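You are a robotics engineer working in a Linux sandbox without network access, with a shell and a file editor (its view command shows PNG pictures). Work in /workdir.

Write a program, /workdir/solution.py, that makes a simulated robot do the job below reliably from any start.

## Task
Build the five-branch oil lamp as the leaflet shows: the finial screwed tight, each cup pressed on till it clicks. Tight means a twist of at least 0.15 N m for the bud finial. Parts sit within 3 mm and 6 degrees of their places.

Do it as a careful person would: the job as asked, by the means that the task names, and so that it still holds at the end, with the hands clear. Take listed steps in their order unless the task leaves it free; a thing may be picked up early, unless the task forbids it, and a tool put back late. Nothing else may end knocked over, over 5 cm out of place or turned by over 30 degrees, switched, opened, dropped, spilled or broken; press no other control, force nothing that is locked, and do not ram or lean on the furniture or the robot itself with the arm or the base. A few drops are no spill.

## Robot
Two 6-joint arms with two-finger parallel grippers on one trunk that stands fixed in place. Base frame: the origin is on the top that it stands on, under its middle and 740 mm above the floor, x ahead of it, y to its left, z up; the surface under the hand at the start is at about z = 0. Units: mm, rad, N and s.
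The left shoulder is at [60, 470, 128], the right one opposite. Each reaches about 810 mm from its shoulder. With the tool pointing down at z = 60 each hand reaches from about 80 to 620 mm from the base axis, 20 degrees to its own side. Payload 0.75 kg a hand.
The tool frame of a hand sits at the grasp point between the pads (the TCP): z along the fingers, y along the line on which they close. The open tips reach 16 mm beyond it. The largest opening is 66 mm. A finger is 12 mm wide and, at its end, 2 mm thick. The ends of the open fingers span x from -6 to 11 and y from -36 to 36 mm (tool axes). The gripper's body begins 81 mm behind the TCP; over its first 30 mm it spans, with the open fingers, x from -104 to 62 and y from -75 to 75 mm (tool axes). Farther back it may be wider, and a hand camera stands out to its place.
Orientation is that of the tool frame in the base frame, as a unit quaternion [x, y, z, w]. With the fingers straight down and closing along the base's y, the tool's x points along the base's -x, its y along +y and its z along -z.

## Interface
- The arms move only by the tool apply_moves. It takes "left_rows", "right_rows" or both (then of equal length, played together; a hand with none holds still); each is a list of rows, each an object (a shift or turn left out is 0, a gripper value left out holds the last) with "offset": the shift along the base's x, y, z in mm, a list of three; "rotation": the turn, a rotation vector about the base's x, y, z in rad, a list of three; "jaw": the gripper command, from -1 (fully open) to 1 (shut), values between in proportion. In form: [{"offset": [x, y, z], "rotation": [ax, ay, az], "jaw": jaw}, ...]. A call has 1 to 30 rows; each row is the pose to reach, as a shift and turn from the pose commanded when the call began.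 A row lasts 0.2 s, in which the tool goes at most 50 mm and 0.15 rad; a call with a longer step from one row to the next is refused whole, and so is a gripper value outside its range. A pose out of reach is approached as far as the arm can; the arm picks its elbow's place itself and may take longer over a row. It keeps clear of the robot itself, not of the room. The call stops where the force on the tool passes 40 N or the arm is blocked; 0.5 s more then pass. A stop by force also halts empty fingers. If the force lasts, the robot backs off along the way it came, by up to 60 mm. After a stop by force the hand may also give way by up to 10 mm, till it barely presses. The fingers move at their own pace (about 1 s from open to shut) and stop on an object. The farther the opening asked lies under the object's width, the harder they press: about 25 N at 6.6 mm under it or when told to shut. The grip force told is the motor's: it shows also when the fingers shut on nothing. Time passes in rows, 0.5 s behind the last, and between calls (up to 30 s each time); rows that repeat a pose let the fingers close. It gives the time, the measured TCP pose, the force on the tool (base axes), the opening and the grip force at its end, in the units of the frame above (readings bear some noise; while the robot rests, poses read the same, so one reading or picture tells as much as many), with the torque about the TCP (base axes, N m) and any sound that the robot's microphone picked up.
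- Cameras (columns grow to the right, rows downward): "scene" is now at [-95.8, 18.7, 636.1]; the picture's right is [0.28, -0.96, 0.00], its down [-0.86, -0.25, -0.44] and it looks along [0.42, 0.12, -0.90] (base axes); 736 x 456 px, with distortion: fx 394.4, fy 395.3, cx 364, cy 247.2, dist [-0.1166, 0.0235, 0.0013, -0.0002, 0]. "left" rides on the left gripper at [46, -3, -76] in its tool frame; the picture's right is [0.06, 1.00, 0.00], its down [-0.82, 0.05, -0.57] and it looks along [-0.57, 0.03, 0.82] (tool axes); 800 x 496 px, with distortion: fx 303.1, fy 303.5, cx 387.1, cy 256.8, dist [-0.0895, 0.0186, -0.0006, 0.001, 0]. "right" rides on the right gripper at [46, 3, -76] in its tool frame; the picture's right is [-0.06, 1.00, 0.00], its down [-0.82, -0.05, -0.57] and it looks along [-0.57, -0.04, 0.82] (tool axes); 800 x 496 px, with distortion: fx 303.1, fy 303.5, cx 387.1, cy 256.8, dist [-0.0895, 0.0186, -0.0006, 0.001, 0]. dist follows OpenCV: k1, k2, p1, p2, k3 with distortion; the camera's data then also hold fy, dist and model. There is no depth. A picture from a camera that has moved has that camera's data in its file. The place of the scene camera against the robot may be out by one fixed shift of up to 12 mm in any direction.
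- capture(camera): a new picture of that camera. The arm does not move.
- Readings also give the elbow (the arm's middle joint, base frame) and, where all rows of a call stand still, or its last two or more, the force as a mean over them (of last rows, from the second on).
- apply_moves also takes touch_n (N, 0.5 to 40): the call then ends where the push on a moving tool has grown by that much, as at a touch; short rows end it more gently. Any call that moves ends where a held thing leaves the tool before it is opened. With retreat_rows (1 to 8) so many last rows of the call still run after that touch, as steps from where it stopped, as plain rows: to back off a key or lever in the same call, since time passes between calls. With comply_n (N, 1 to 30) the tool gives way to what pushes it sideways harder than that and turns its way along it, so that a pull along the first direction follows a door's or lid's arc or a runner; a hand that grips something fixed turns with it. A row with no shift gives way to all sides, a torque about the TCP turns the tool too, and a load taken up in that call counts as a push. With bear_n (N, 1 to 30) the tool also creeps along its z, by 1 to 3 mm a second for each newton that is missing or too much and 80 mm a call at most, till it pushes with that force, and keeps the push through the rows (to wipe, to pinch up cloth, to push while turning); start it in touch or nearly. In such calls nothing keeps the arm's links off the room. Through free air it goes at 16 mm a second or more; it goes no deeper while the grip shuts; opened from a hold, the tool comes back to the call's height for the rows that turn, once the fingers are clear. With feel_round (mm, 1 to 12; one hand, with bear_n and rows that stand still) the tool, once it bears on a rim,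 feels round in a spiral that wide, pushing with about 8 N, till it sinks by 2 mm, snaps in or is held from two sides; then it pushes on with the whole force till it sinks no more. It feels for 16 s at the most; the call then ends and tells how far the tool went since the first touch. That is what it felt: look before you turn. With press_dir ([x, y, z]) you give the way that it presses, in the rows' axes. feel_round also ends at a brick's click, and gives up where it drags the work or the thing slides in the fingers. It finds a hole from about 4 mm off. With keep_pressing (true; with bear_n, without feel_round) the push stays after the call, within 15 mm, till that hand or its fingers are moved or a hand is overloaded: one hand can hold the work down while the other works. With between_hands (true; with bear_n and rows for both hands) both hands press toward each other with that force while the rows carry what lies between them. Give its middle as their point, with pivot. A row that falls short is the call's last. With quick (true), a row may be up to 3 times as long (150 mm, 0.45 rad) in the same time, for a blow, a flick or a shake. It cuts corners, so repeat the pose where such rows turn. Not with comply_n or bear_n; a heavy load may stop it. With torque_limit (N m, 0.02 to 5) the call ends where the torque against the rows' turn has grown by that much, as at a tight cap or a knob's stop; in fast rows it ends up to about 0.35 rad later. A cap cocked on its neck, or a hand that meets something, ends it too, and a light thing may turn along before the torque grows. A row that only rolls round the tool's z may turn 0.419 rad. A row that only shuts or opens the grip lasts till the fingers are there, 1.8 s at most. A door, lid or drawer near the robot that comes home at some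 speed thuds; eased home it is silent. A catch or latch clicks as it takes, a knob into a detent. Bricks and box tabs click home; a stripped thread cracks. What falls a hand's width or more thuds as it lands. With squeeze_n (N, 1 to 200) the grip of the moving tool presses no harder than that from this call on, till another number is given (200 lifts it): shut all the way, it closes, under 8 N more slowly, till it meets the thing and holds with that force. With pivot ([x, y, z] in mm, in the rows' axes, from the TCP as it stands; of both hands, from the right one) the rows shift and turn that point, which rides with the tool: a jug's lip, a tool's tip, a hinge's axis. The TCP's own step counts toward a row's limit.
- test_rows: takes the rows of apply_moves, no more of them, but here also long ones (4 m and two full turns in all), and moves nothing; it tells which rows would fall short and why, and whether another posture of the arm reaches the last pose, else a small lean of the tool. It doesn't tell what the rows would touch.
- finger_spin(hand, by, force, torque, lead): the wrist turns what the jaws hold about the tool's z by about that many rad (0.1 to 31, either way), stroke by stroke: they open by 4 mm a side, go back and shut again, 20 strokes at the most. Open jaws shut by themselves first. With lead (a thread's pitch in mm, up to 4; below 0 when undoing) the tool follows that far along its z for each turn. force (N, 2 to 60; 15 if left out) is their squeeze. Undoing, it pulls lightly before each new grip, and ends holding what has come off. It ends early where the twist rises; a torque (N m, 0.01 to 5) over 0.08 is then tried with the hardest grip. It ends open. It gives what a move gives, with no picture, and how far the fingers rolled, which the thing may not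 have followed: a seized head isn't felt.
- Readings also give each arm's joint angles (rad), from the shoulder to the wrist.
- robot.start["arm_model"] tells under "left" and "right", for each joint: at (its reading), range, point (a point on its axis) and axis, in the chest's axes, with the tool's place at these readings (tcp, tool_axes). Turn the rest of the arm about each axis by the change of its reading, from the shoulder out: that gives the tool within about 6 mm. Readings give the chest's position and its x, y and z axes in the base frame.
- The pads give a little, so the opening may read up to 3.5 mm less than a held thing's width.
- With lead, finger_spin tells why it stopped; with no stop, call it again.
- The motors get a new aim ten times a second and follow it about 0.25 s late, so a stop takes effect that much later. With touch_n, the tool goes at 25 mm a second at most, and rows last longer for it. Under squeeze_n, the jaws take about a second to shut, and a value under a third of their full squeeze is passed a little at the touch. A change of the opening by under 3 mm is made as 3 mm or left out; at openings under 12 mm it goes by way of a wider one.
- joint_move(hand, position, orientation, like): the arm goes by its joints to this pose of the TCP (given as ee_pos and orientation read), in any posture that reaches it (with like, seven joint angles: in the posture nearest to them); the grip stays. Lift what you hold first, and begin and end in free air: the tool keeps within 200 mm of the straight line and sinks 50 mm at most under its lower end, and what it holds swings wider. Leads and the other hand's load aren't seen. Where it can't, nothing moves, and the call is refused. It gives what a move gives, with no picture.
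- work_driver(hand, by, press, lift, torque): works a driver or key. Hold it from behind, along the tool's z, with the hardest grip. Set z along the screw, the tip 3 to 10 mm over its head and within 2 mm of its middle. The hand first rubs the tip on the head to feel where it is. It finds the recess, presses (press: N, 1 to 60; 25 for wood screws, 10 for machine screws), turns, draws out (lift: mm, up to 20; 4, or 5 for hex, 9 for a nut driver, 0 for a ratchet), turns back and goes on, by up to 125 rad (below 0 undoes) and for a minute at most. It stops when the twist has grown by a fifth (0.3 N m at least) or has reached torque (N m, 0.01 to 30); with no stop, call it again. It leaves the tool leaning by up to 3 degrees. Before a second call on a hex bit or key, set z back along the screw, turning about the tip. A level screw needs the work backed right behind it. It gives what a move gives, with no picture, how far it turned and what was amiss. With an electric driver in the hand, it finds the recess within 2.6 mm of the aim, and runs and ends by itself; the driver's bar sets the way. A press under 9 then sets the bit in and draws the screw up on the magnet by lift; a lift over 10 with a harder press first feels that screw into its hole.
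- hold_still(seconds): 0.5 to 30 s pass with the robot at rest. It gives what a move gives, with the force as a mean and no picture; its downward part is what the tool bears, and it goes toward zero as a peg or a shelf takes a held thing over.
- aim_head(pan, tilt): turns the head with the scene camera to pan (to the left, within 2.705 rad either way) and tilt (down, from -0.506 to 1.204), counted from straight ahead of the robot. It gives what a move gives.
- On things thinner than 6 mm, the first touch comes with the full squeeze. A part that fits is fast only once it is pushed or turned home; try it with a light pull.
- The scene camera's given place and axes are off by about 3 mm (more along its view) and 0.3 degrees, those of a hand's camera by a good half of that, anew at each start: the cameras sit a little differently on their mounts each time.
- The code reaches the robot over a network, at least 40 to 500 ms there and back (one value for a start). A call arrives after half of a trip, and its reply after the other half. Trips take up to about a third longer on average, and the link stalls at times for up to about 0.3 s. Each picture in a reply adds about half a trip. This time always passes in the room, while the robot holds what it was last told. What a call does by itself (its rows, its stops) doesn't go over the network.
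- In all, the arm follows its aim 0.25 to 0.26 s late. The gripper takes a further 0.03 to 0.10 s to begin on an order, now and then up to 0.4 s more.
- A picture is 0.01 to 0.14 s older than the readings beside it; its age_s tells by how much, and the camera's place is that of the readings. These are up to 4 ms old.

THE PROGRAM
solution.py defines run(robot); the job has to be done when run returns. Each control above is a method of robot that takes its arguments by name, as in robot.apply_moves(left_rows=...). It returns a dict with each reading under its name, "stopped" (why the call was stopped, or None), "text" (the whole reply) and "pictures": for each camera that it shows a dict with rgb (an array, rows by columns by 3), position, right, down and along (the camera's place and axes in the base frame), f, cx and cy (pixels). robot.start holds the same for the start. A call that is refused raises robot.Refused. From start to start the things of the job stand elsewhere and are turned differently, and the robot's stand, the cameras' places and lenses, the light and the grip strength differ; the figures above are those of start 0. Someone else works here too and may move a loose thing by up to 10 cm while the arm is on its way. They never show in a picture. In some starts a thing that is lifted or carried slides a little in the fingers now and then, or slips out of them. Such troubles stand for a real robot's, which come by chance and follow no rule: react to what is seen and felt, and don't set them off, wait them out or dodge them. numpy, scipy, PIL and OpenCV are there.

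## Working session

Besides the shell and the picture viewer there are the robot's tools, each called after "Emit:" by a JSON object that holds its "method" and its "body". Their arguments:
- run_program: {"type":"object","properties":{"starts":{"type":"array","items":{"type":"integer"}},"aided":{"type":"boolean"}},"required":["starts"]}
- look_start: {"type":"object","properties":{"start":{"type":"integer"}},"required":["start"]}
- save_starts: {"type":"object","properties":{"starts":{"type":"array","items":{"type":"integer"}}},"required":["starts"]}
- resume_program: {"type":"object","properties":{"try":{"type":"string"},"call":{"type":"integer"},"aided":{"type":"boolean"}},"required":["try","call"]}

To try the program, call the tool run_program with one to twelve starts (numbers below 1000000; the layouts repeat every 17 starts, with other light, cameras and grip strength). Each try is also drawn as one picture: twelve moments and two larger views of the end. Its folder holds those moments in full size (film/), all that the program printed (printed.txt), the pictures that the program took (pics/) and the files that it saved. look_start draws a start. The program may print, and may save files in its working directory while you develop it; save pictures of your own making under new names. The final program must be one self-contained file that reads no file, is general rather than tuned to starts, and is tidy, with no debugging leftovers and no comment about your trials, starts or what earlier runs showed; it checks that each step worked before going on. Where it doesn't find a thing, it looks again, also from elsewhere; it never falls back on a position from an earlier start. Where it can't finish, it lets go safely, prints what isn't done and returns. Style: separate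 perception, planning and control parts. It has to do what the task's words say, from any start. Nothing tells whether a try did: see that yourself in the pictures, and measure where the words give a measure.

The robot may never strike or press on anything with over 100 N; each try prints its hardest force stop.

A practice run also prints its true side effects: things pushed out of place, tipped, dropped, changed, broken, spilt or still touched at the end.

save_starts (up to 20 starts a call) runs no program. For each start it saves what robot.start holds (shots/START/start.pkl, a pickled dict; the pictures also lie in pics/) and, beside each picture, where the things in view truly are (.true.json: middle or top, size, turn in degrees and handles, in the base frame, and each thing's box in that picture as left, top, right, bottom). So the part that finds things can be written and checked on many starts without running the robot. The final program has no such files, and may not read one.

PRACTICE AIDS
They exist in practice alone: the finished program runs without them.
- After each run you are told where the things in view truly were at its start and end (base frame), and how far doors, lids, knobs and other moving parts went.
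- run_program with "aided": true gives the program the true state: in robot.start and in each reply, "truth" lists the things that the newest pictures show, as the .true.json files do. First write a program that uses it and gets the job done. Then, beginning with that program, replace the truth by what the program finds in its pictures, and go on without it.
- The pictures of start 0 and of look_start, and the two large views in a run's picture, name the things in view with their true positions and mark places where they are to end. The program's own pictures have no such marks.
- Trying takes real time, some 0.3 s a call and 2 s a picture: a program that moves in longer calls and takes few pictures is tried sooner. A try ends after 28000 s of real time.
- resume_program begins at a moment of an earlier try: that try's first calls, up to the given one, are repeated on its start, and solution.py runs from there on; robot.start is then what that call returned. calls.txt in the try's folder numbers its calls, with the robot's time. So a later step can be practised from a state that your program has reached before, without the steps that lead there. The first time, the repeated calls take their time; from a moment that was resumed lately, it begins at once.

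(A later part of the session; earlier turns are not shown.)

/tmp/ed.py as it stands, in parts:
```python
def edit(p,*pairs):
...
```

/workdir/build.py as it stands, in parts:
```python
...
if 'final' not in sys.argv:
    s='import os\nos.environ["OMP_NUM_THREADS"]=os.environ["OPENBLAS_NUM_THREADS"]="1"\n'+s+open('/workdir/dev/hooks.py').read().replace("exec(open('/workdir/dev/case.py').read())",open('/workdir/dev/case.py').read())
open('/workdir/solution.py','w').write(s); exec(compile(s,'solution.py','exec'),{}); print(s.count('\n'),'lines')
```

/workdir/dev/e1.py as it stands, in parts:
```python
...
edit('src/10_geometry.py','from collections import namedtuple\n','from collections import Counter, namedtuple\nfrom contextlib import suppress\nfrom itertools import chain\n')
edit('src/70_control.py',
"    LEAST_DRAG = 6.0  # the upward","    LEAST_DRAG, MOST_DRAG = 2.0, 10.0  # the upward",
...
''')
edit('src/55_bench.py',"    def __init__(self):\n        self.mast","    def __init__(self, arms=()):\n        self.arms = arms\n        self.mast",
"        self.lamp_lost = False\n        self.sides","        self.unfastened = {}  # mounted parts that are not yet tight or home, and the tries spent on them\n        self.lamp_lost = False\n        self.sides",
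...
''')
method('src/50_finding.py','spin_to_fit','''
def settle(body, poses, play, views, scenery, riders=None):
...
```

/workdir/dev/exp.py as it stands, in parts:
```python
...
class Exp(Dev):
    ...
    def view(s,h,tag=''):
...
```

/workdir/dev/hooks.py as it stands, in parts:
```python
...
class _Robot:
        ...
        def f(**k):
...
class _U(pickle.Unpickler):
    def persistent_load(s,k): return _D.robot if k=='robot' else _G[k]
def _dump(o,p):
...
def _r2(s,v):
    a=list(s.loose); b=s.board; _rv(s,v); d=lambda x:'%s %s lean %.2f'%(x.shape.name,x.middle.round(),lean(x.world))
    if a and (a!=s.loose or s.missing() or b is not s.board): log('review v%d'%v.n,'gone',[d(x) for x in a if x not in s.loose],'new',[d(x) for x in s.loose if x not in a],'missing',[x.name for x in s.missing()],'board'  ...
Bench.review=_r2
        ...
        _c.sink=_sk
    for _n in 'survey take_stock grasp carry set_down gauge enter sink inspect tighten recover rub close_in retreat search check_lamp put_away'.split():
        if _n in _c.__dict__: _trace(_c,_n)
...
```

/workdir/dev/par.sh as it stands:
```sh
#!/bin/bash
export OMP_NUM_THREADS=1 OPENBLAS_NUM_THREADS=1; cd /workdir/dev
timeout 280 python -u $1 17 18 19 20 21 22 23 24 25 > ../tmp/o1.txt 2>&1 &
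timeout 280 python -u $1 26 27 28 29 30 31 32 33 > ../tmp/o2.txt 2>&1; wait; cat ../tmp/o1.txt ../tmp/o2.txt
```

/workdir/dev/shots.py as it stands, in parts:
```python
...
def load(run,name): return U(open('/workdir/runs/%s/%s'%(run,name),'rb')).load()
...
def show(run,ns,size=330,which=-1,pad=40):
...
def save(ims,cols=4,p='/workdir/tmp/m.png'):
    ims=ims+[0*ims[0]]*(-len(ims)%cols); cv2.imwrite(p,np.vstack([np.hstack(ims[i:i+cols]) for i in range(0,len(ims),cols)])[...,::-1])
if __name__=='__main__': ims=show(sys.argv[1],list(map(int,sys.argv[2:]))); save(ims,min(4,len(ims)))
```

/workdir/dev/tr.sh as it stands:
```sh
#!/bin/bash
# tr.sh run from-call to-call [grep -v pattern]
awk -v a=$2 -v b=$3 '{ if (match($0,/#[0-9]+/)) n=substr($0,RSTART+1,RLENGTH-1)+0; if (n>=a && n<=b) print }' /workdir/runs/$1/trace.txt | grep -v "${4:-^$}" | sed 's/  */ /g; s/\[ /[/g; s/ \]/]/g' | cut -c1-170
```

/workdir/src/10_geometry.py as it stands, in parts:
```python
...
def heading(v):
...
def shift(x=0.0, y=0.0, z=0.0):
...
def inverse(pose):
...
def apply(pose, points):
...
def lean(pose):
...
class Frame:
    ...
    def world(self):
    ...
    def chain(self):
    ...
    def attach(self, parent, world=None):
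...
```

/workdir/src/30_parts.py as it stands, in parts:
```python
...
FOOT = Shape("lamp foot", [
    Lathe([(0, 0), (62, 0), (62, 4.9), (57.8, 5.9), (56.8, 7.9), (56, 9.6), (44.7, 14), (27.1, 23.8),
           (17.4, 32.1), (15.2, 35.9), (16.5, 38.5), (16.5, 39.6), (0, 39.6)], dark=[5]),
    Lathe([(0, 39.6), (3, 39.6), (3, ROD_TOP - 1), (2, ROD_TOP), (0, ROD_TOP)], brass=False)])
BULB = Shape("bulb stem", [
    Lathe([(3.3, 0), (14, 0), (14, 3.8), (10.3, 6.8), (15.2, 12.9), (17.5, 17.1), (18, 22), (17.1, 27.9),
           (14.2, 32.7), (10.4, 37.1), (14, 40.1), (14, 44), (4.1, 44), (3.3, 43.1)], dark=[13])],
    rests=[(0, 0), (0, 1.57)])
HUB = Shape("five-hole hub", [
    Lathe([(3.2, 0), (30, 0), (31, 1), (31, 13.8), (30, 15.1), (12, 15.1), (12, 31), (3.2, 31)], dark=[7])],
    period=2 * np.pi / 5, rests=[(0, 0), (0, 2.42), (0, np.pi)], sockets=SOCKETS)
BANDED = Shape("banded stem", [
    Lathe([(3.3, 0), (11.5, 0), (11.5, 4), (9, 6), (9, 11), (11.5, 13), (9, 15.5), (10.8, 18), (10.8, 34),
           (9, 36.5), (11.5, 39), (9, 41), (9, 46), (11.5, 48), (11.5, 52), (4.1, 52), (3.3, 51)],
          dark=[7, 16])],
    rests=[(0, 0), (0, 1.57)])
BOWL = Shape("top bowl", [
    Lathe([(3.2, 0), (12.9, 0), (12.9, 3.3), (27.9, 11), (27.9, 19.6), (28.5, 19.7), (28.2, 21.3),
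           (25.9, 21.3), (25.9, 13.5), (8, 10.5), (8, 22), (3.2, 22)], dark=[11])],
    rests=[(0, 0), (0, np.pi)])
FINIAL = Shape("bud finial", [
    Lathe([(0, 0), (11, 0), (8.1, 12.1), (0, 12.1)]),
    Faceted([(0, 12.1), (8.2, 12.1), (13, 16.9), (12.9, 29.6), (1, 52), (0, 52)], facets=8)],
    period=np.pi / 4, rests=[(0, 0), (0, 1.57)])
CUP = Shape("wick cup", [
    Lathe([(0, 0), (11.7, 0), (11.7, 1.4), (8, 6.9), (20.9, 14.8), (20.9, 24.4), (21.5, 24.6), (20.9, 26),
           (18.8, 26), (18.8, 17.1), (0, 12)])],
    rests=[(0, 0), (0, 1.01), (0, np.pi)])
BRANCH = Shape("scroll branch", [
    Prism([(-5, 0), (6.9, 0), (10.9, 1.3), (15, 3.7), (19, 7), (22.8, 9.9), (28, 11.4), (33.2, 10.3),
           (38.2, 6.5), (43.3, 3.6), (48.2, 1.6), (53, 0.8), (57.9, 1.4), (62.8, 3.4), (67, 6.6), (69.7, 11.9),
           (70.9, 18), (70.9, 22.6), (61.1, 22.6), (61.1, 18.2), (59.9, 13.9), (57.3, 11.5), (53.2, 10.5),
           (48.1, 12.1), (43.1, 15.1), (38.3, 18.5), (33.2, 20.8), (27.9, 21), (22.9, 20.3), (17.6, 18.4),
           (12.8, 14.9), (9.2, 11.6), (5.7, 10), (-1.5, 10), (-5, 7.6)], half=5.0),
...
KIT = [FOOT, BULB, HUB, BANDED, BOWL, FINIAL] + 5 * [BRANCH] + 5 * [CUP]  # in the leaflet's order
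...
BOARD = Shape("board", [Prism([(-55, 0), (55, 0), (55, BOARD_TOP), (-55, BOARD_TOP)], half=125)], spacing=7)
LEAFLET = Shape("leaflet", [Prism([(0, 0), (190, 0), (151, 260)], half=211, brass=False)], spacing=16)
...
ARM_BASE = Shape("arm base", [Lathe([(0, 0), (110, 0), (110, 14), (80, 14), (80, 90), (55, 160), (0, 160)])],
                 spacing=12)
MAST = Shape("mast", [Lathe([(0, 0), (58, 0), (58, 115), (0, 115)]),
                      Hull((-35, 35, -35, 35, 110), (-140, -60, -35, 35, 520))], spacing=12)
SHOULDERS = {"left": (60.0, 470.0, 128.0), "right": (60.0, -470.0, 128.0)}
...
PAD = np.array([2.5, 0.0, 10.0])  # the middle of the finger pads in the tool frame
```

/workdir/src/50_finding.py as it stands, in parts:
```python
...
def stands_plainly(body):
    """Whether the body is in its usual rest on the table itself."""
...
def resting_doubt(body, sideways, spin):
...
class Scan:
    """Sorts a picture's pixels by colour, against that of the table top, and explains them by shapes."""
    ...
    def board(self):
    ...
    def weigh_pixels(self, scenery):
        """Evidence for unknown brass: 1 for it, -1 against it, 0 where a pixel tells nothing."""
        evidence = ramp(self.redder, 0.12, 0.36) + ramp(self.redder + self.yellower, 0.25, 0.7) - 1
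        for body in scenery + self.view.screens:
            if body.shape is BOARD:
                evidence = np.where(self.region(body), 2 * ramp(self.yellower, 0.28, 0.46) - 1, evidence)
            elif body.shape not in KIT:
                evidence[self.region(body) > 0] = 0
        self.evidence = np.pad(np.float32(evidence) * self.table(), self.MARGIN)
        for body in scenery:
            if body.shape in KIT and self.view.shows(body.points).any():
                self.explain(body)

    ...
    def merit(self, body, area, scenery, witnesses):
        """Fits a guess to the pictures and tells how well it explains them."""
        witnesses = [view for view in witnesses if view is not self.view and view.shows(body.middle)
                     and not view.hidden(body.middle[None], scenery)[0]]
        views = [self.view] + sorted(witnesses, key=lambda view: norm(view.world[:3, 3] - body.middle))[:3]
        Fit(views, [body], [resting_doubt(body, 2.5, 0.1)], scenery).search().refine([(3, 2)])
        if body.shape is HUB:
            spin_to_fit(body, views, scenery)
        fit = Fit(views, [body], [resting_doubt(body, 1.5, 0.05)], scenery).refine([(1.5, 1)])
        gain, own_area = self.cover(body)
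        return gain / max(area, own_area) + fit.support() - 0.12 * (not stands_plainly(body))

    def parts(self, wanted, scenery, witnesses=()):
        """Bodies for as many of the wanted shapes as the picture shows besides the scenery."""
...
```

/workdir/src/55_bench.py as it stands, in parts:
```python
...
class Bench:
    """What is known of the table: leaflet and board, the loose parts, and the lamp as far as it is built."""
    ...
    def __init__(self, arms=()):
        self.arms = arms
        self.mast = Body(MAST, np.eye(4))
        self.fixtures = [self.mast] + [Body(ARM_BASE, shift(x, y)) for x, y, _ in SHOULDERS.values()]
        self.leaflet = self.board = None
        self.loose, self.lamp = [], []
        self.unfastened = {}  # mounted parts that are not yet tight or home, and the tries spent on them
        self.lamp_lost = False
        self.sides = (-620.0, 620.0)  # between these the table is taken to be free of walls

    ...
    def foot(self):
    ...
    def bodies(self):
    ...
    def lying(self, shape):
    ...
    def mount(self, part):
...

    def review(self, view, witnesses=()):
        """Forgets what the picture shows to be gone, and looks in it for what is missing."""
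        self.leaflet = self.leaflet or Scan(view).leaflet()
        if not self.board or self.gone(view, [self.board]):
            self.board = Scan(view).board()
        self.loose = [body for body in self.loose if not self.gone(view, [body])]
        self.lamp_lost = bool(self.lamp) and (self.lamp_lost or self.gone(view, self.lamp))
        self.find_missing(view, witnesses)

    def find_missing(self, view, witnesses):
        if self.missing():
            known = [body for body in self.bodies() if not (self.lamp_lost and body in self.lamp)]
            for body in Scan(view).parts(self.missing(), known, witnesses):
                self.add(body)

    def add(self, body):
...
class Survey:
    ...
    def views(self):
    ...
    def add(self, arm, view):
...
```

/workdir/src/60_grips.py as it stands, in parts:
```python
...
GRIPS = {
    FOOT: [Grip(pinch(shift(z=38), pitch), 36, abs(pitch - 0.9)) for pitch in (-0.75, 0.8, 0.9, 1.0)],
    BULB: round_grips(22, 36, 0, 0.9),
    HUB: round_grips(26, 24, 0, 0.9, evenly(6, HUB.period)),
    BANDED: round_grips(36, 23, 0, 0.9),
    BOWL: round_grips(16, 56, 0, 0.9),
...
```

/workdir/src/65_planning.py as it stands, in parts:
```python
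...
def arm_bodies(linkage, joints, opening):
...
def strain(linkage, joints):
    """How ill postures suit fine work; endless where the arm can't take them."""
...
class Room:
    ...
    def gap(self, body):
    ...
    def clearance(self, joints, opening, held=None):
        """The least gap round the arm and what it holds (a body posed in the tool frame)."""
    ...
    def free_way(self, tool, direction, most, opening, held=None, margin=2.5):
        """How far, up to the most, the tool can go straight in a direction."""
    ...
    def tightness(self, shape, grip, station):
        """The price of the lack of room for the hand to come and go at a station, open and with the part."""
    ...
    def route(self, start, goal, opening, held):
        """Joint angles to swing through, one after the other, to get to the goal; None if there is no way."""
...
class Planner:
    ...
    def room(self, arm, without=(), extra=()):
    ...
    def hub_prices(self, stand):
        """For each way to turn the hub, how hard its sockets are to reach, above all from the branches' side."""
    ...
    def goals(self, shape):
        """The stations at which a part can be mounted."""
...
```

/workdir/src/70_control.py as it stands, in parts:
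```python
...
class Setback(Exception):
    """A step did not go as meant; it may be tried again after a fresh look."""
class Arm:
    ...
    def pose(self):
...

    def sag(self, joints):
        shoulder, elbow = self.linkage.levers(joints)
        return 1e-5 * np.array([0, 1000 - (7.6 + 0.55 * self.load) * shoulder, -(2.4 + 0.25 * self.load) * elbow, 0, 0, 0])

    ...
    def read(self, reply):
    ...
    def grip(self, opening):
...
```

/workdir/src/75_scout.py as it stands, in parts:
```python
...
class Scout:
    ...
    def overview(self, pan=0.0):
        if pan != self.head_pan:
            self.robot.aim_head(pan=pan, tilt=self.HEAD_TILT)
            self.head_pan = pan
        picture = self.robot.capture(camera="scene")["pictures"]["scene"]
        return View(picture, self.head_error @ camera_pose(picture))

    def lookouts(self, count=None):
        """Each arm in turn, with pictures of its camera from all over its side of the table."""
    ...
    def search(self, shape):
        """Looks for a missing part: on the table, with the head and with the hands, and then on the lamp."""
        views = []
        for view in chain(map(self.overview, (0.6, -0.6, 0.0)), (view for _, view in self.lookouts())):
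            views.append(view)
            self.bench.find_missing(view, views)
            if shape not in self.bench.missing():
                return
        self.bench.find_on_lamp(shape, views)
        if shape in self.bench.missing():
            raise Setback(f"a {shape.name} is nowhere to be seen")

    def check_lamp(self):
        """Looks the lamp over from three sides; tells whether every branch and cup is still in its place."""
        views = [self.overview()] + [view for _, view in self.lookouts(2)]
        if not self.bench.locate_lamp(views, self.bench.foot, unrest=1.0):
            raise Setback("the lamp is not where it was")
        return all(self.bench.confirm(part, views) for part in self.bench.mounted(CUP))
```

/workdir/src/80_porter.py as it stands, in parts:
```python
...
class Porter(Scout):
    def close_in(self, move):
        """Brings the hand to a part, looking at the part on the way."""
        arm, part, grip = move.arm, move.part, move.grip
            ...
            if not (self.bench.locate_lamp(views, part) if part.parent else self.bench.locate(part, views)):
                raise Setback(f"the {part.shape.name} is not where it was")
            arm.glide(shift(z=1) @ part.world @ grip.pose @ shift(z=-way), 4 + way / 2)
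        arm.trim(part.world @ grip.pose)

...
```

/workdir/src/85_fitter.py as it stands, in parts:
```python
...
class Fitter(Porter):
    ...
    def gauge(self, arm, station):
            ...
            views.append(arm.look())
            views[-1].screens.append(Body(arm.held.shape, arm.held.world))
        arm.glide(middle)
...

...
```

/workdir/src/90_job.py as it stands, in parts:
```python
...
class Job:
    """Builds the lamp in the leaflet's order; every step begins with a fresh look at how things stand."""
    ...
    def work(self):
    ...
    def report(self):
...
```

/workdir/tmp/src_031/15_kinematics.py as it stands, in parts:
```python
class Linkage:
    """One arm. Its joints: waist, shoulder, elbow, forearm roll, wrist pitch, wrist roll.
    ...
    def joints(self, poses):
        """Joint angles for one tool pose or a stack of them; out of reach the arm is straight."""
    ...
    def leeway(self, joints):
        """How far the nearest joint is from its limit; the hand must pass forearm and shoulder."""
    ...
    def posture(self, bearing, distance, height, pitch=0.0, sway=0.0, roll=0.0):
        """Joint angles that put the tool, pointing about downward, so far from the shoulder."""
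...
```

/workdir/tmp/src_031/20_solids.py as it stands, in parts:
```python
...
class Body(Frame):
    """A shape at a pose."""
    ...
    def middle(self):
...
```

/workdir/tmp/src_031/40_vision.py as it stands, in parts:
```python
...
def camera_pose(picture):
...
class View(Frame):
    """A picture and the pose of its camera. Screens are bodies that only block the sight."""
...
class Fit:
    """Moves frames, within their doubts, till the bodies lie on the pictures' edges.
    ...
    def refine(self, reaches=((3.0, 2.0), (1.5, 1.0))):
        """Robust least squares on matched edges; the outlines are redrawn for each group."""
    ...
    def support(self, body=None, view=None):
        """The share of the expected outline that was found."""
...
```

```bash
cd /workdir && dev/tr.sh 034_start10 695 990 '^ *\.\|locate_\|take_stock\|step\|close_in\|carry\|gauge\|sink\|->\|inspect\|enter' | head -48; cat > dev/pushes.py <<'E'
import sys,re
for d in sys.argv[1:]:
    cur=[]
    for l in open(d+'/trace.txt'):
        w=l.split()
        if w and w[0]=='.push' and ' -2.' in l[:40]:
            m=[[float(x) for x in s.split()] for s in re.findall(r'\[([^\]]*)\]',l)]; cur.append((m[1],m[2],w[1]))
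        elif cur and w[0][0]=='.':
            print(d[-7:],cur[0][2],' '.join('%.1f:%.0f'%(p[2]-cur[0][0][2],f[2]) for p,f,_ in cur),'xy',[round(cur[-1][0][k]-cur[0][0][k],1) for k in (0,1)],cur[-1][1][:2]); cur=[]
E
python dev/pushes.py runs/034_start10
```

```text
 locate v701 True [0.78] 0.78 [-0.5 0.45 1.27 -0.21 -0.23 0.]
 locate v703 True [0.79 0.86] 0.83 [-0.05 0.15 -0.13 0.19 0.11 0.]
 grasp #708 t24
 confirm scroll branch v720 True 341.98 0.77 [0.1 0.66 -0.24] 2.73
 set_cup #720 t66
 !! heard: snap #747
 confirm wick cup v749 True 256.49 0.69 [0.18 -0.01 1.38] 1.38
 locate v755 True [0.82] 0.82 [-0.69 0.67 0.76 -0.06 -0.06 0.]
 locate v757 True [0.83 0.91] 0.88 [0.13 -0.3 0.08 0.03 0.08 -0.]
 grasp #760 t142
 confirm scroll branch v772 True 826.53 0.86 [0.02 -0.25 0.02] 3.05
 set_cup #772 t171
 !! heard: snap #805
 confirm wick cup v807 True 277.64 0.82 [0.35 -0.13 1.41] 0.74
 locate v812 True [0.84] 0.84 [-0.09 -0.17 0.22 0.37 -0.01 0.]
 locate v814 True [0.84 0.9] 0.87 [0.23 -0.5 0.06 -0.14 -0.05 -0.]
 grasp #816 t266
 confirm scroll branch v827 True 670.16 0.80 [-0.02 0.31 -0.06] 2.95
 set_cup #827 t288
 !! heard: snap #865
 confirm wick cup v867 True 210.61 0.51 [0.62 0.37 0.91] 0.65
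 locate v872 True [0.85] 0.85 [0.04 -0.3 0.52 0.32 -0.2 0.]
 locate v874 True [0.85 0.88] 0.87 [-0.1 -0.24 -0.14 -0.17 0.04 -0.]
 grasp #880 t431
 confirm scroll branch v891 True 686.62 0.84 [0.27 -0.05 0.43] 3.28
 set_cup #891 t460
 !! heard: snap #920
 confirm wick cup v922 True 249.46 0.72 [0.56 0.36 1.11] 1.08
 locate v928 False [0.01] 0.01 [0. 0. 0. 0. 0. 0.]
 !! SETBACK the wick cup is not where it was #928
retreat #928 t543
 review v933 gone ['wick cup [146. -95. 13.] lean 0.00'] new ['wick cup [110. -2. 13.] lean 0.00'] missing [] 
 locate v936 True [0.86] 0.86 [0.13 -0.23 0.35 -0.2 0.27 0.]
 locate v938 True [0.85 0.88] 0.87 [0.26 0.48 0.05 0.18 -0.16 -0.]
 grasp #942 t582
 confirm scroll branch v954 False 812.85 0.12 [0.19 -1.23 0.63] 3.51
 !! SETBACK a branch has left its socket #954
retreat #954 t623
 put_away #959 t643
 set_down #959 t643
 locate v968 True [0.93] 0.93 [-1.64 -0.08 0.59 0.1 0.27 0.]
 locate v974 False [0.03] 0.03 [0. 0. 0. 0. 0. 0.]
 !! SETBACK the scroll branch is not where it was #974
retreat #974 t694
 locate v980 False [0.03] 0.03 [0. 0. 0. 0. 0. 0.]
 !! SETBACK the scroll branch is not where it was #980
retreat #980 t714
 locate v986 False [0.03] 0.03 [0. 0. 0. 0. 0. 0.]
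start10 #741 0.0:5 -2.1:5 -2.9:8 -3.5:10 -5.4:15 -5.9:15 -7.5:20 xy [-2.3, 0.3] [-4.7, 2.9]
start10 #796 0.0:-0 -0.6:4 -1.0:4 -2.6:4 -4.1:8 -4.6:9 -6.2:13 -7.1:14 -7.9:16 -8.8:16 xy [2.9, 0.8] [4.6, 0.3]
start10 #853 0.0:6 -0.7:8 -1.2:10 -2.6:12 -3.5:13 -3.4:12 -3.6:16 -3.5:14 -3.7:15 -3.8:17 -4.2:18 -4.6:18 -5.6:17 xy [5.1, -1.2] [2.6, -2.8]
start10 #911 0.0:9 -0.8:11 -0.8:11 -0.7:8 -1.0:10 -2.0:14 -1.9:14 -2.7:17 -3.0:16 -3.9:17 xy [-2.2, 2.4] [-1.1, 2.0]
```

```bash
cd /workdir && grep perform runs/034_start10/trace.txt | tail -3 | sed 's/  */ /g' | cut -c1-150; cd dev; cat > t6.py <<'E'
from shots import *
run='034_start10'; job=load(run,'state_968_step.pkl')[0]; B=job.bench; b=B.lying(BRANCH)[0]; print(b.middle,b.world[2,:3],np.degrees(heading(b.world[:,0])))
ims=show(run,[974],420,pad=80)
p=sorted(glob.glob('/workdir/runs/%s/pics/*scene.json'%run))[-1]; print(p, list(json.load(open(p)).keys()))
im=cv2.imread(p[:-4]+'png')[...,::-1]; ims.append(cv2.resize(im[100:240,210:350],(420,420),interpolation=cv2.INTER_CUBIC)); save(ims,2)
E
sed -i 's/return None if k==.robot. else globals()\[k\]/return None if k=="robot" else globals()[k.replace("Worker","Fitter")]/' shots.py; python t6.py
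```

```text
 perform #1038 t876 left scroll branch at [549. 808. 14.] grip [34. 0. 15.] lean 0.40o -> seat [347. 125. 99.] q [-0.7 0.64 1.01 -0.31 1.81 2.41]
 perform #1044 t890 left scroll branch at [549. 808. 14.] grip [28. 0. 16.] lean 0.40i -> seat [347. 125. 99.] q [-0.7 0.64 1.02 -0.31 1.8 -0.73]
 perform #1050 t906 left scroll branch at [549. 808. 14.] grip [22. 0. 14.] lean 0.50i -> seat [347. 125. 99.] q [-0.68 0.69 0.97 -0.37 1.88 -0.73]Traceback (most recent call last):
  File "/workdir/dev/t6.py", line 2, in <module>
    run='034_start10'; job=load(run,'state_968_step.pkl')[0]; B=job.bench; b=B.lying(BRANCH)[0]; print(b.middle,b.world[2,:3],np.degrees(heading(b.world[:,0])))
                           ~~~~^^^^^^^^^^^^^^^^^^^^^^^^^^
  File "/workdir/dev/shots.py", line 5, in load
    def load(run,name): return U(open('/workdir/runs/%s/%s'%(run,name),'rb')).load()
                                 ~~~~^^^^^^^^^^^^^^^^^^^^^^^^^^^^^^^^^^^^^^^
FileNotFoundError: [Errno 2] No such file or directory: '/workdir/runs/034_start10/state_968_step.pkl'
```

View /workdir/tmp/m.png

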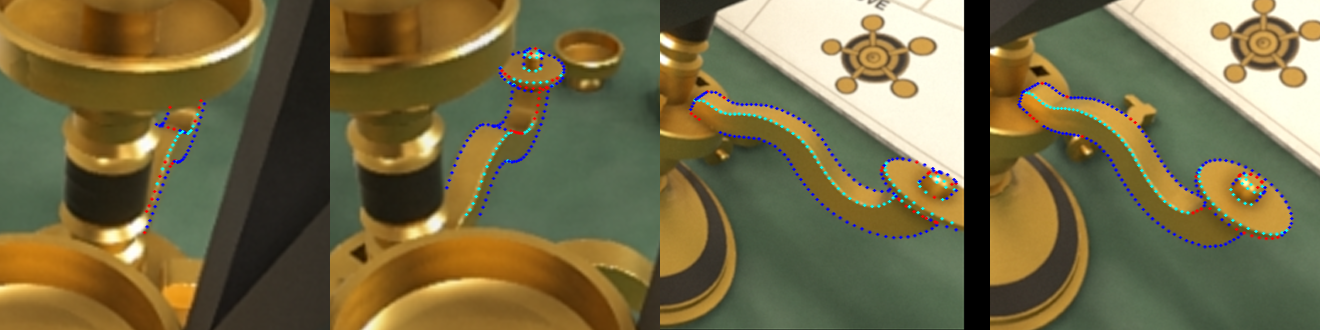

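```bash
cd /workdir/dev; ls ../runs/034_start10 | grep state_9 | tr '\n' ' '; cat >> shots.py <<'E'
def scene(run,k=-1,head=np.eye(4)):
    p=sorted(glob.glob('/workdir/runs/%s/pics/*scene.json'%run))[k]; d=json.load(open(p)); d['rgb']=np.ascontiguousarray(cv2.imread(p[:-4]+'png')[...,::-1])
    return View(d,head@camera_pose(d))
E
cat > t6.py <<'E'
from shots import *
run='034_start10'; job=load(run,'state_969_step.pkl' if os.path.exists('../runs/%s/state_969_step.pkl'%run) else sorted(f for f in os.listdir('../runs/'+run) if f.startswith('state_96'))[0])[0]; B=job.bench
v=scene(run,-1,job.fitter.head_error); B.loose=[b for b in B.loose if b.shape is not BRANCH]
s=Scan(v); s.weigh_pixels(B.bodies()); e=np.uint8(127+127*s.evidence[160:-160,160:-160]); m=s.merit
def mm(b,*a):
    r=m(b,*a); f=Fit([v],[b],[resting_doubt(b,1,.05)],B.bodies()).refine(); print(b.middle,'%.2f %.2f'%(r,f.support())); return r
s.merit=mm; print(s.parts([BRANCH],B.bodies()))
save([v.rgb,np.dstack([e]*3)],2)
E
python t6.py | sort -k5 | tail -12
```

```text
state_922_step.pkl state_929_step.pkl state_956_step.pkl state_975_step.pkl state_981_step.pkl state_987_step.pkl state_993_step.pkl state_999_step.pkl Traceback (most recent call last):
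  File "/workdir/dev/t6.py", line 2, in <module>
    run='034_start10'; job=load(run,'state_969_step.pkl' if os.path.exists('../runs/%s/state_969_step.pkl'%run) else sorted(f for f in os.listdir('../runs/'+run) if f.startswith('state_96'))[0])[0]; B=job.bench
                                                                                                                     ~~~~~~~~~~~~~~~~~~~~~~~~~~~~~~~~~~~~~~~~~~~~~~~~~~~~~~~~~~~~~~~~~~~~~~~~~^^^
IndexError: list index out of range
```

View /workdir/tmp/m.png

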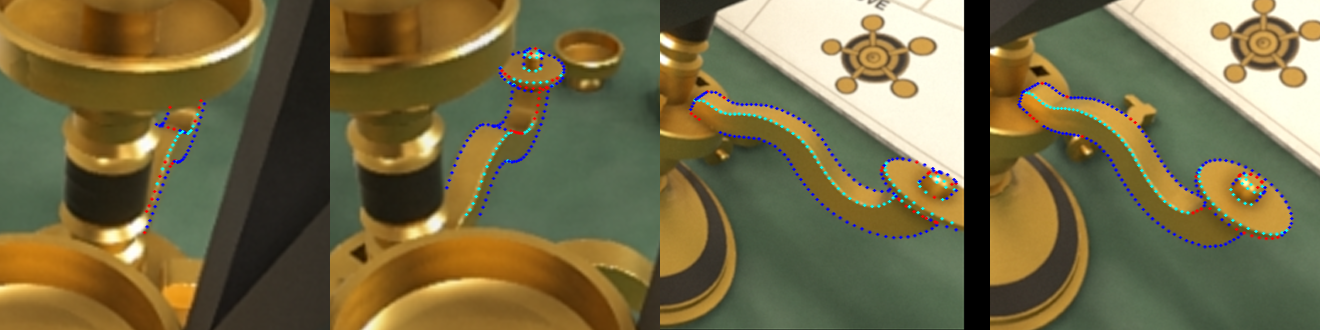

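```bash
cd /workdir/dev; rm ../tmp/m.png; cat > t6.py <<'E'
from shots import *
run='034_start10'; job=load(run,'state_956_step.pkl')[0]; B=job.bench
v=scene(run,6,job.fitter.head_error); B.loose=[b for b in B.loose if b.shape is not BRANCH]
s=Scan(v); s.weigh_pixels(B.bodies()); e=np.uint8(127+127*s.evidence[160:-160,160:-160]); m=s.merit
def mm(b,*a):
    r=m(b,*a); f=Fit([v],[b],[resting_doubt(b,1,.05)],B.bodies()).refine(); print('%.2f %.2f'%(r,f.support()),b.middle); return r
s.merit=mm; s.parts([BRANCH],B.bodies())
save([v.rgb,np.dstack([e]*3)],2)
E
python t6.py | sort | tail -6
```

```text
0.39 0.26 [205.05 323.92  13.98]
0.40 0.32 [218.55 313.97  12.07]
0.44 0.33 [213.22 317.64  13.98]
0.50 0.32 [211.23 322.7   10.16]
```

View /workdir/tmp/m.png

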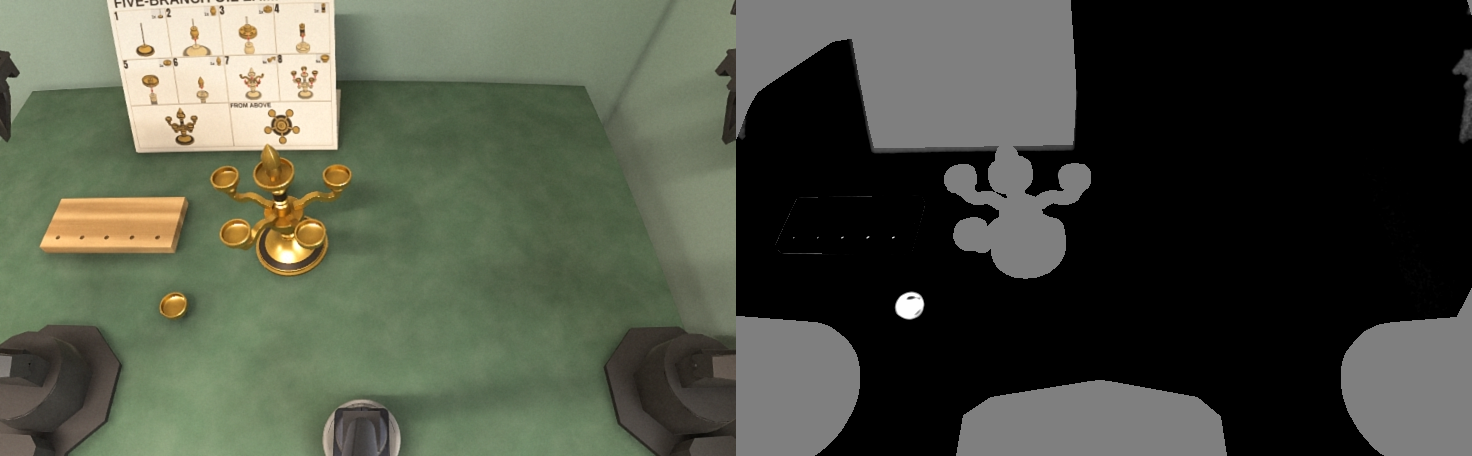

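```bash
cd /workdir/dev && python - <<'E'
from ed import *
edit('src/75_scout.py',"""        return View(picture, self.head_error @ camera_pose(picture))
""","""        view = View(picture, self.head_error @ camera_pose(picture))
        for arm in self.arms:
            view.screens += arm_bodies(arm.linkage, arm.joints, arm.opening)[1:] + arm.load_bodies()
        return view
""")
edit('src/70_control.py',"    def sag(self","""    def load_bodies(self):
        return [Body(self.held.shape, self.held.world)] if self.held else []

    def sag(self""")
s=open('/workdir/src/85_fitter.py').read().replace("views[-1].screens.append(Body(arm.held.shape, arm.held.world))","views[-1].screens += arm.load_bodies()"); open('/workdir/src/85_fitter.py','w').write(s)
edit('src/50_finding.py',"elif body.shape not in KIT:","elif body.shape not in KIT or body not in scenery:",
"        return gain / max(area, own_area) + fit.support() - 0.12 * (not stands_plainly(body))",
"        return gain / max(area, own_area) * (fit.support() > 0.3) + fit.support() - 0.12 * (not stands_plainly(body))")
edit('src/55_bench.py',"    def review(self, view, witnesses=()):","    def review(self, view):",
"        self.find_missing(view, witnesses)\n","""        self.find_missing(view, self.witnesses)

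    def lose(self, part, view):
        \"\"\"Forgets where a part was, since a close picture doesn't show it there; that picture helps to find it.\"\"\"
        self.loose = [body for body in self.loose if body is not part]
        self.lamp_lost |= part in self.lamp
        self.witnesses = [view]
""","        self.lamp_lost = False\n        self.sides","        self.lamp_lost, self.witnesses = False, []\n        self.sides")
edit('src/80_porter.py',"""                raise Setback(f"the {part.shape.name} is not where it was")
""","""                self.bench.lose(part, views[-1])
                raise Setback(f"the {part.shape.name} is not where it was")
""","        views = []\n        for way in (20, 0):","        views, self.bench.witnesses = [], []\n        for way in (20, 0):")
edit('src/85_fitter.py',"""            raise Setback("the lamp is not where it was")""","""            self.bench.lose(bearer, views[-1])
            raise Setback("the lamp is not where it was")""")
edit('dev/hooks.py',"if a and (a!=","if s.lamp[1:]+a and (a!=","in 'survey take_stock grasp carry","in 'survey take_stock carry")
E
cd .. && cat > dev/case.py <<'E'
RESUME=('034_start10',956,'step')
def resumed(job,obj,name,a):
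    job.bench.witnesses=[]
    job.work(); job.report()
E
sed -i "s/else _G\[k\]$/else _G[k.replace('Worker','Fitter')]/" dev/hooks.py
cat > dev/ov.sh <<'E'
#!/bin/bash
# overview of a run
/workdir/dev/tr.sh $1 ${2:-0} ${3:-9999} | grep 'perform\|slide_foot\|SETBACK\|STOP\|heard\|review\|False.*\[\|search\|put_away\|Error' | sed 's/ q \[.*//; s/ t[0-9]* / /; s/\. / /g; s/\.\]/]/g; s/scroll \|wick \| stem\|five-hole \|top \|bud //g; s/perform //' | cut -c1-150
E
chmod +x dev/ov.sh; python build.py
```

```text
2466 lines
```

Emit:
{"method": "resume_program", "body": {"try": "034_start10", "call": 956, "aided": true}}

```text
start 10: the program ran to its end; ended at 1794 s after 297 calls; force stops 0; side effects: none; picture: runs/035_start10/film.png
truly, at the start (base frame, mm): lamp foot middle [325.0, 122.0, 100.0], turned 118.0 degrees; bulb stem middle [130.0, 236.0, 22.0], turned -41.0 degrees; five-hole hub middle [486.0, 223.0, 16.0], turned -87.0 degrees; banded stem middle [187.0, 245.0, 26.0], turned -98.0 degrees; top bowl middle [487.0, -32.0, 11.0], turned -141.0 degrees; scroll branch middle [162.0, 585.0, 14.0], turned 176.0 degrees; scroll branch middle [346.0, 279.0, 14.0], turned 157.0 degrees; scroll branch middle [505.0, 561.0, 14.0], turned -67.0 degrees; scroll branch middle [180.0, 378.0, 14.0], turned -132.0 degrees; scroll branch middle [484.0, 327.0, 14.0], turned -90.0 degrees; bud finial middle [333.0, -48.0, 26.0], turned -109.0 degrees; wick cup middle [193.0, -1.0, 13.0], turned -121.0 degrees; wick cup middle [370.0, -139.0, 13.0], turned 14.0 degrees; wick cup middle [143.0, -97.0, 13.0], turned 156.0 degrees; wick cup middle [487.0, 85.0, 13.0], turned 116.0 degrees; wick cup middle [443.0, -131.0, 13.0], turned 25.0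 degrees
truly, at the end (base frame, mm): lamp foot middle [322.0, 123.0, 100.0], turned 115.0 degrees; bulb stem middle [322.0, 123.0, 62.0], turned -151.0 degrees; five-hole hub middle [322.0, 123.0, 99.0], turned -144.0 degrees; banded stem middle [322.0, 123.0, 141.0], turned 140.0 degrees; top bowl middle [322.0, 123.0, 178.0], turned -114.0 degrees; scroll branch middle [340.0, 68.0, 107.0], turned -72.0 degrees; scroll branch middle [274.0, 89.0, 107.0], turned -144.0 degrees; scroll branch middle [380.0, 123.0, 107.0], turned 0.0 degrees; scroll branch middle [339.0, 178.0, 107.0], turned 72.0 degrees; scroll branch middle [274.0, 157.0, 107.0], turned 144.0 degrees; bud finial middle [322.0, 123.0, 215.0], turned -8.0 degrees; wick cup middle [349.0, 208.0, 136.0], turned -123.0 degrees; wick cup middle [349.0, 38.0, 136.0], turned -16.0 degrees; wick cup middle [411.0, 123.0, 136.0], turned -45.0 degrees; wick cup middle [249.0, 175.0, 136.0], turned 124.0 degrees; wick cup middle [249.0, 71.0, 136.0], turned 32.0 degrees
Setback: the scroll branch is not where it was
Setback: the scroll branch is not where it was
Setback: the scroll branch is not where it was
Setback: there is no free way for the arm
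The lamp is built.
calls 1253 real 655 cpu 39 lamp 16
```

```bash
cd /workdir && dev/ov.sh 035_start10; grep "confirm\|check_lamp" runs/035_start10/trace.txt | sed 's/  */ /g'
```

```text
 review v959 gone [] new [] missing ['branch'] 
 put_away #959 t12
 review v972 gone [] new [] missing ['branch'] 
 search #972 t57
 #978 left branch at [422 142 14] grip [28 0 16] lean 0.25o -> table [100 113 13]
 locate v980 False [0.18] 0.18 [0 0 0 0 0 0]
 !! SETBACK the branch is not where it was #980
 review v984 gone [] new [] missing ['branch'] 
 search #984 t83
 #990 left branch at [436 144 14] grip [28 0 16] lean 0.25i -> table [100 237 13]
 locate v992 False [0.15] 0.15 [0 0 0 0 0 0]
 !! SETBACK the branch is not where it was #992
 review v996 gone [] new [] missing ['branch'] 
 search #996 t110
 #1002 left branch at [438 144 14] grip [28 0 16] lean 0.00i -> table [100 237 13]
 locate v1004 False [0.17] 0.17 [0 0 0 0 0 0]
 !! SETBACK the branch is not where it was #1004
 review v1008 gone [] new [] missing ['branch'] 
 search #1008 t135
 #1021 left branch at [441 156 8] grip [41 -3 11] lean 1.36o -> table [136 191 6]
 #1048 left branch at [99 201 7] grip [41 -3 11] lean 1.57o -> table [127 174 6]
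 #1071 left branch at [100 200 8] grip [66 0 26] lean 0.75i -> table [100 287 13]
 #1096 left branch at [99 249 14] grip [28 0 16] lean 0.40i -> seat [347 125 99]
 !! SETBACK there is no free way for the arm #1106
 put_away #1112 t344
 #1127 left branch at [99 200 14] grip [22 0 14] lean 0.50i -> seat [347 125 99]
 #1186 left cup at [198 300 14] grip [0 0 19] lean 0.30i -> seat [414 126 123]
 !! heard: snap #1235
 confirm scroll branch v1183 True 197.47 0.93 [ 0.3 -0.03 0.41] 2.70
 confirm scroll branch v1205 True 760.22 0.89 [0.24 0.1 0.34] 3.07
 confirm wick cup v1237 True 293.16 0.85 [0.13 0.36 1.24] 1.18
 check_lamp #1240 t632
 confirm wick cup v1251 True 408.62 0.77 [-0.07 0.12 0.74] 1.16
 confirm wick cup v1251 True 572.66 0.76 [ 0.18 -0.06 1.03] 0.80
 confirm wick cup v1251 True 569.67 0.82 [0.7 0.35 0.7 ] 0.99
 confirm wick cup v1251 True 581.44 0.79 [0.59 0.44 0.74] 1.34
 confirm wick cup v1251 True 520.87 0.81 [0.39 0.08 0.72] 0.56
```

```bash
cd /workdir/dev && python - <<'E'
from ed import *
edit('src/55_bench.py',"        self.find_missing(view, self.witnesses)\n","""        for picture in [view] + self.witnesses:
            self.find_missing(picture, [view])
""","known, witnesses):\n                self.add","known, witnesses + self.witnesses):\n                self.add")
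edit('src/75_scout.py',"chain(map(self.overview, (0.6, -0.6, 0.0)), (view for _, view in self.lookouts()))","chain((view for _, view in self.lookouts()), map(self.overview, (0.6, -0.6)))",
"""with the head and with the hands, and then on the lamp.\"\"\"
        views = []""","""with the hands and with the head, and then on the lamp.\"\"\"
        views = [self.overview()]""")
E
cat > t_plan.py <<'E'
from data import *
cv2.setNumThreads(1)
SHAPES=[FOOT,BULB,HUB,BANDED,BOWL,FINIAL,CUP,BRANCH,BOARD,LEAFLET,MAST,ARM_BASE]
class A:
    def __init__(s,h,e): s.name=h; s.linkage=Linkage(SHOULDERS[h],errors=e); s.parking=s.joints=s.linkage.posture(0,250,290); s.opening=66; s.held=None
def setup(s):
    d=pickle.load(open(f'/workdir/tmp/svbdcfgh{s}.pkl','rb')); arms=[A(h,e) for h,e in d['errors'].items()]; B=Bench(arms); bs=[Body(SHAPES[k],p) for k,p in d['bodies']]; B.leaflet,B.board=bs[:2]; [B.add(b) for b in bs[2:]]
    return B,arms,Planner(B,arms)
class F:
    surveyed=True
    def __init__(s,n): s.bench,s.arms,s.planner=setup(n); s.out=[]
    def go(s,a,q,o):
        r=s.planner.room(a)
        if r.route(a.joints,q,o,a.held) is None: s.out.append('X(%.0f %.0f %.2f)'%(r.clearance(a.joints,o,a.held),r.clearance(q,o,a.held),a.linkage.leeway(q)))
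        a.joints=q; a.opening=o
    def take_stock(s):
        for a in s.arms:
            if a.joints is not a.parking: s.go(a,a.parking,a.opening)
    def retreat(s): pass
    def check_lamp(s): return True
    def near(s,m):
        for o in s.arms:
            if o is not m.arm and o.joints is not o.parking: s.go(o,o.parking,o.opening)
        T=m.part.world@m.spin@m.grip.pose; s.go(m.arm,m.arm.linkage.joints(T@shift(z=-70)),m.grip.opening); return T
    def back(s,m,U): a=m.arm; a.opening=m.grip.opening; a.joints=a.linkage.joints(U@shift(z=-s.planner.room(a,[m.part]).free_way(U,-U[:3,2],70,a.opening,margin=-2)))
    def fasten(s,m): s.back(m,s.near(m)); del s.bench.unfastened[m.part]; s.out[-1]+='+%s%.1f'%(m.arm.name[0],np.pi-lean(m.grip.pose))
    def slide_foot(s,m): s.near(m); s.out.append('slide%s'%(m.station.pose-m.part.pose)[:2,3]); m.part.pose=m.station.pose; s.back(m,m.station.pose@m.grip.pose)
    def perform(s,m):
        a=m.arm; B=s.bench; T=s.near(m); B.loose.remove(m.part); a.held=Body(m.part.shape,inverse(m.grip.pose)); a.joints=a.linkage.joints(shift(z=50)@T)
        U=m.station.pose@m.grip.pose; s.go(a,a.linkage.joints(shift(*m.station.lead)@U),m.grip.width); a.held=None; m.part.pose=m.station.pose.copy()
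        st=strain(a.linkage,a.linkage.joints(U)); ti=s.planner.room(a).tightness(m.part.shape,m.grip,m.station)
        if m.station.seat: m.part.pose[:3,3]=m.station.seat.world[:3,3]; m.part.attach(m.station.seat); B.mount(m.part)
        else: B.loose.append(m.part)
        s.back(m,U); g=m.grip.pose
        s.out.append('FBHDOfCS'[SHAPES.index(m.part.shape)]+('' if m.station.seat else '~')+a.name[0]+('%.0f'%apply(g,PAD)[0] if m.part.shape is BRANCH else '')+('!%.1f,%.1f'%(st,ti) if m.station.seat and st+ti>1.2 else ''))
def job(n):
    j=Job.__new__(Job); j.fitter=F(n); j.bench,j.planner=j.fitter.bench,j.fitter.planner; j.setbacks=(); j.upset=j.finished=False; j.slides=0; return j
if __name__=='__main__':
  for s in map(int,sys.argv[1:]):
    t0=time.process_time(); j=job(s)
    try: j.work()
    except Setback as e: j.fitter.out.append('FAIL')
    print(s-17,j.bench.foot.middle[:2].round(),' '.join(j.fitter.out),'UNF' if j.bench.unfastened else '','t%.0f'%(time.process_time()-t0))
E
./par.sh t_plan.py
```

```text
0 [290. -33.] Bl Hl Dr Or f~l fr C~r S~r28 Sl28 Sl28!0.5,0.8 Sr22 S~l28 Sr28 S~l28 Sr28!0.3,0.9 Cr+r0.0 Cr+r0.0 Cr+r0.2 Cr+r0.5 Cr!1.7,0.8+r0.3 UNF t11
1 [322. 187.] slide[-60. 120.] Bl Hl Dl Ol f~r fl+l0.0 S~l28 Sl28 X(25 25 0.16) Sl34 S~l22 Sl22 S~l28 Sl22 S~l28 Sl28 Cl+l0.0 Cl+l0.0 Cr+l0.2 C~r Cl+l0.0 C~r Cl+l0.0  t22
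2 [ 328. -147.] slide[-40.  20.] Br Hr Dr Or fr+r0.0 S~r16 Sr22 Sl28 S~l16 Sr28 S~l66 Sr28 S~l28 Sr28 Cr+r0.0 Cr+r0.0 Cr+r0.0 Cr+r0.0 Cr+r0.2  t23
3 [141. 153.] Br Hl Dr Or f~r fl+l0.0 Sr22 Sl28 Sl22 S~l28 Sl22 FAIL  t5
4 [302. -61.] slide[-60.   0.] Br Hl Dr Or fr+r0.0 S~r28 Sr22 Sl28 S~l66 Sl22 S~l28 Sr22 S~l34 Sr28!0.4,0.9 Cr+r0.0 Cr+r0.0 Cr+r0.2 Cr+r0.3 Cr+r0.3  t22
5 [327. -74.] Br Hl Dr Or fr S~l28 S~r28 Sl22 Sr22 Sl16!1.4,0.4 S~l28 Sr28 S~l28 Sr28!0.5,0.9 Cr+r0.0 Cr+r0.0 Cr+r0.2 Cr+r0.3 C~r Cl+l0.5 UNF t18
6 [200. -16.] Bl Hl Dr Or fr S~r22 Sl28 Sr22 S~l28 Sl22 Sr28 S~l66 Sl28 Cr+r0.0 Cr+r0.0 Cr+r0.0 Cr!1.0,0.4+r0.3 Cr!0.3,1.0+r0.3 UNF t16
7 [ 170. -135.] Bl Hr Dr Or fr+r0.0 Sr28 Sl16 S~l28 Sr28 S~l28 Sr28 FAIL  t8
8 [222.  68.] Bl Hl Dr Or f~l fl+l0.0 S~r28 Sl28 Sl28 S~l28 Sl22 Sl22 S~r28 Sr22 Cl+l0.0 Cr+r0.2 Cr+r0.2 Cr+r0.5 C~r Cl+l0.0  t15
9 [ 193. -145.] Br Hr Dr Or fr+r0.0 Sr28 S~l66 Sl34 S~l28 Sr28 S~l28 Sr28 FAIL  t7
10 [329. 123.] Bl Hl Dl Ol f~r fl+l0.0 S~l28 Sl22 Sl22 S~l16 Sl22 Sl28!0.6,0.9 S~l28 Sr28!1.4,0.0 Cl+l0.0 Cl+l0.0 Cr+r0.5 Cr+r0.5 Cl+l0.0  t11
11 [ 280. -101.] slide[-80.   0.] Br Hr Dr Or fr+r0.0 Sl28 Sl16 S~l28 Sr28 S~l28 Sr28 S~l28 Sr28 Cl+l0.3 Cr+r0.0 Cr+r0.0 Cr+r0.0 Cr+r0.2  t12
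12 [323.  92.] Bl Hl Dl Ol fl+l0.0 Sl28 S~l28 Sl22 S~l28 Sl22 Sl22 S~l28 Sr22!1.2,0.1 Cr+r0.5 Cr+r0.3 Cr+r0.5 C~r Cl+l0.0 C~r Cl+l0.2  t10
13 [304. 101.] Bl Hl Dl Ol f~r fl+l0.0 S~l28 Sl22 S~l28 Sl22 S~l28 Sl22 Sl22 FAIL  t27
14 [ 294. -110.] S~r28 slide[-160.  -20.] Br Hr Dr Or fr+r0.0 S~l28 Sl22 S~l28 Sr28 Sl28!1.1,0.9 S~l28 Sr28 S~l28 Sr28 Cr+r0.0 Cr+r0.0 Cr+r0.0 Cr+r0.0 Cr+r0.2  t14
15 [246. -29.] slide[-40. -20.] Br Hl Dr Or fr Sl34 S~l16 Sl22 S~l66 Sr28 Sl16 S~l28 Sr28 Cr+r0.0 Cr+r0.0 Cr+r0.0 Cr+r0.3 Cr!0.8,1.2+r0.3 UNF t18
16 [255.  70.] slide[-60.  80.] Bl Hl Dl Or f~l fl+l0.0 S~l66 S~l28 Sl22 Sl34 S~l41 S~l66 Sl22 S~l41 S~l66 Sl22 S~l28 Sr28 Cr+r0.2 Cr+r0.3 Cr+r0.5 Cr+l0.2 C~r Cl+l0.0  t15
```

```bash
cd /workdir/dev && cat > t9.py <<'E'
from t_plan import *
for s in (20,24):
    j=job(s)
    try: j.work()
    except Setback: pass
    P=j.planner; B=j.bench; print(s-17,P.hub_prices(B.foot.world).round(1))
    for g in P.goals(BRANCH):
        for a in P.arms:
            r=P.room(a); o=[]
            for gr in GRIPS[BRANCH]:
                if np.isfinite(gr.mounting):
                    T=g.pose@gr.pose; qs=[a.linkage.joints(t) for t in (T,shift(*g.lead)@T,T@shift(z=-45))]
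                    o.append((round(float(strain(a.linkage,qs[0])),1),round(min(a.linkage.leeway(q) for q in qs),2),np.min([[r.gap(b) for b in arm_bodies(a.linkage,q,28)] for q in qs],0).round()))
            print(' ',np.degrees(heading(g.pose[:,0])).round(),a.name,*sorted(o,key=lambda x:x[0])[0])
ims=[]
for s in (26,30):
    j=job(s)
    try: j.work()
    except Setback: pass
    B=j.bench; b=B.lying(BRANCH)[0]; L=inverse(B.board.world); print(s-17,b.middle,apply(L,b.middle),b.world[2,:3])
    im=np.zeros((400,400,3),np.uint8); c=b.middle
    for body,col in ((B.board,(150,100,50)),(b,(255,255,0)),(B.leaflet,(255,255,255))):
        for p in body.points: cv2.circle(im,(int(200-2.5*(p[1]-c[1])),int(200-2.5*(p[0]-c[0]))),1,col,-1)
    ims.append(im)
    for a in j.planner.arms:
        r=j.planner.room(a,[b]); o=[]
        for gr in GRIPS[BRANCH]:
            q=a.linkage.joints(b.world@gr.pose)
            if a.linkage.leeway(q)>0: o.append((round(r.clearance(q,gr.opening),1),apply(gr.pose,PAD).round(),round(np.pi-lean(b.world@gr.pose),2),np.round([r.gap(x) for x in arm_bodies(a.linkage,q,gr.opening)],1)))
        for x in sorted(o,key=lambda x:-x[0])[:4]: print(' ',a.name,*x)
cv2.imwrite('../tmp/m.png',np.hstack(ims))
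E
python t9.py
```

```text
3 [12.4 12.6 12.7 12.8 12.3 11.5 11.6 11.6 11.6 12.  12.5 12.3]
  102.0 left 0.5 0.03 [-45.   0.  10.  16.  16.]
  102.0 right inf -0.37 [ 30.  13. -17.   9.   8.]
7 [ 9.4  9.5  9.9 10.7 10.7  9.9  9.1  8.2  7.5  7.9  8.3  8.7]
  -96.0 left inf -0.36 [ 30.   1. -16.  -2.  12.]
  -96.0 right 0.2 0.11 [ 0. 30. 10. 16. 16.]
9 [249.39 282.04   7.59] [-61.43 127.93   7.59] [0.04 0.99 0.12]
  left 3.7 [66.  0. 26.] 0.56 [30.  30.  30.   5.3  3.7]
  left 3.6 [66.  0. 26.] 0.71 [30.  30.  30.   5.2  3.6]
  left 3.6 [66.  0. 26.] 0.56 [30.  30.  30.   3.6  5.3]
  left 3.5 [66.  0. 26.] 0.71 [30.  30.  16.6  3.5  5.2]
13 [257.97 295.26   7.84] [ -51.39 -129.59    7.84] [0.03 0.99 0.1 ]
  left 2.2 [ 0.  3. -1.] 0.1 [30.  30.  30.   5.5  2.2]
  left 2.0 [ 0.  3. -1.] 0.1 [30.  30.  30.   2.   5.5]
  left -2.4 [ 0.  3. -1.] 0.38 [30.  30.  30.   4.3 -2.4]
  left -2.4 [ 0.  3. -1.] 0.38 [30.  30.  30.  -2.4  4.3]
```

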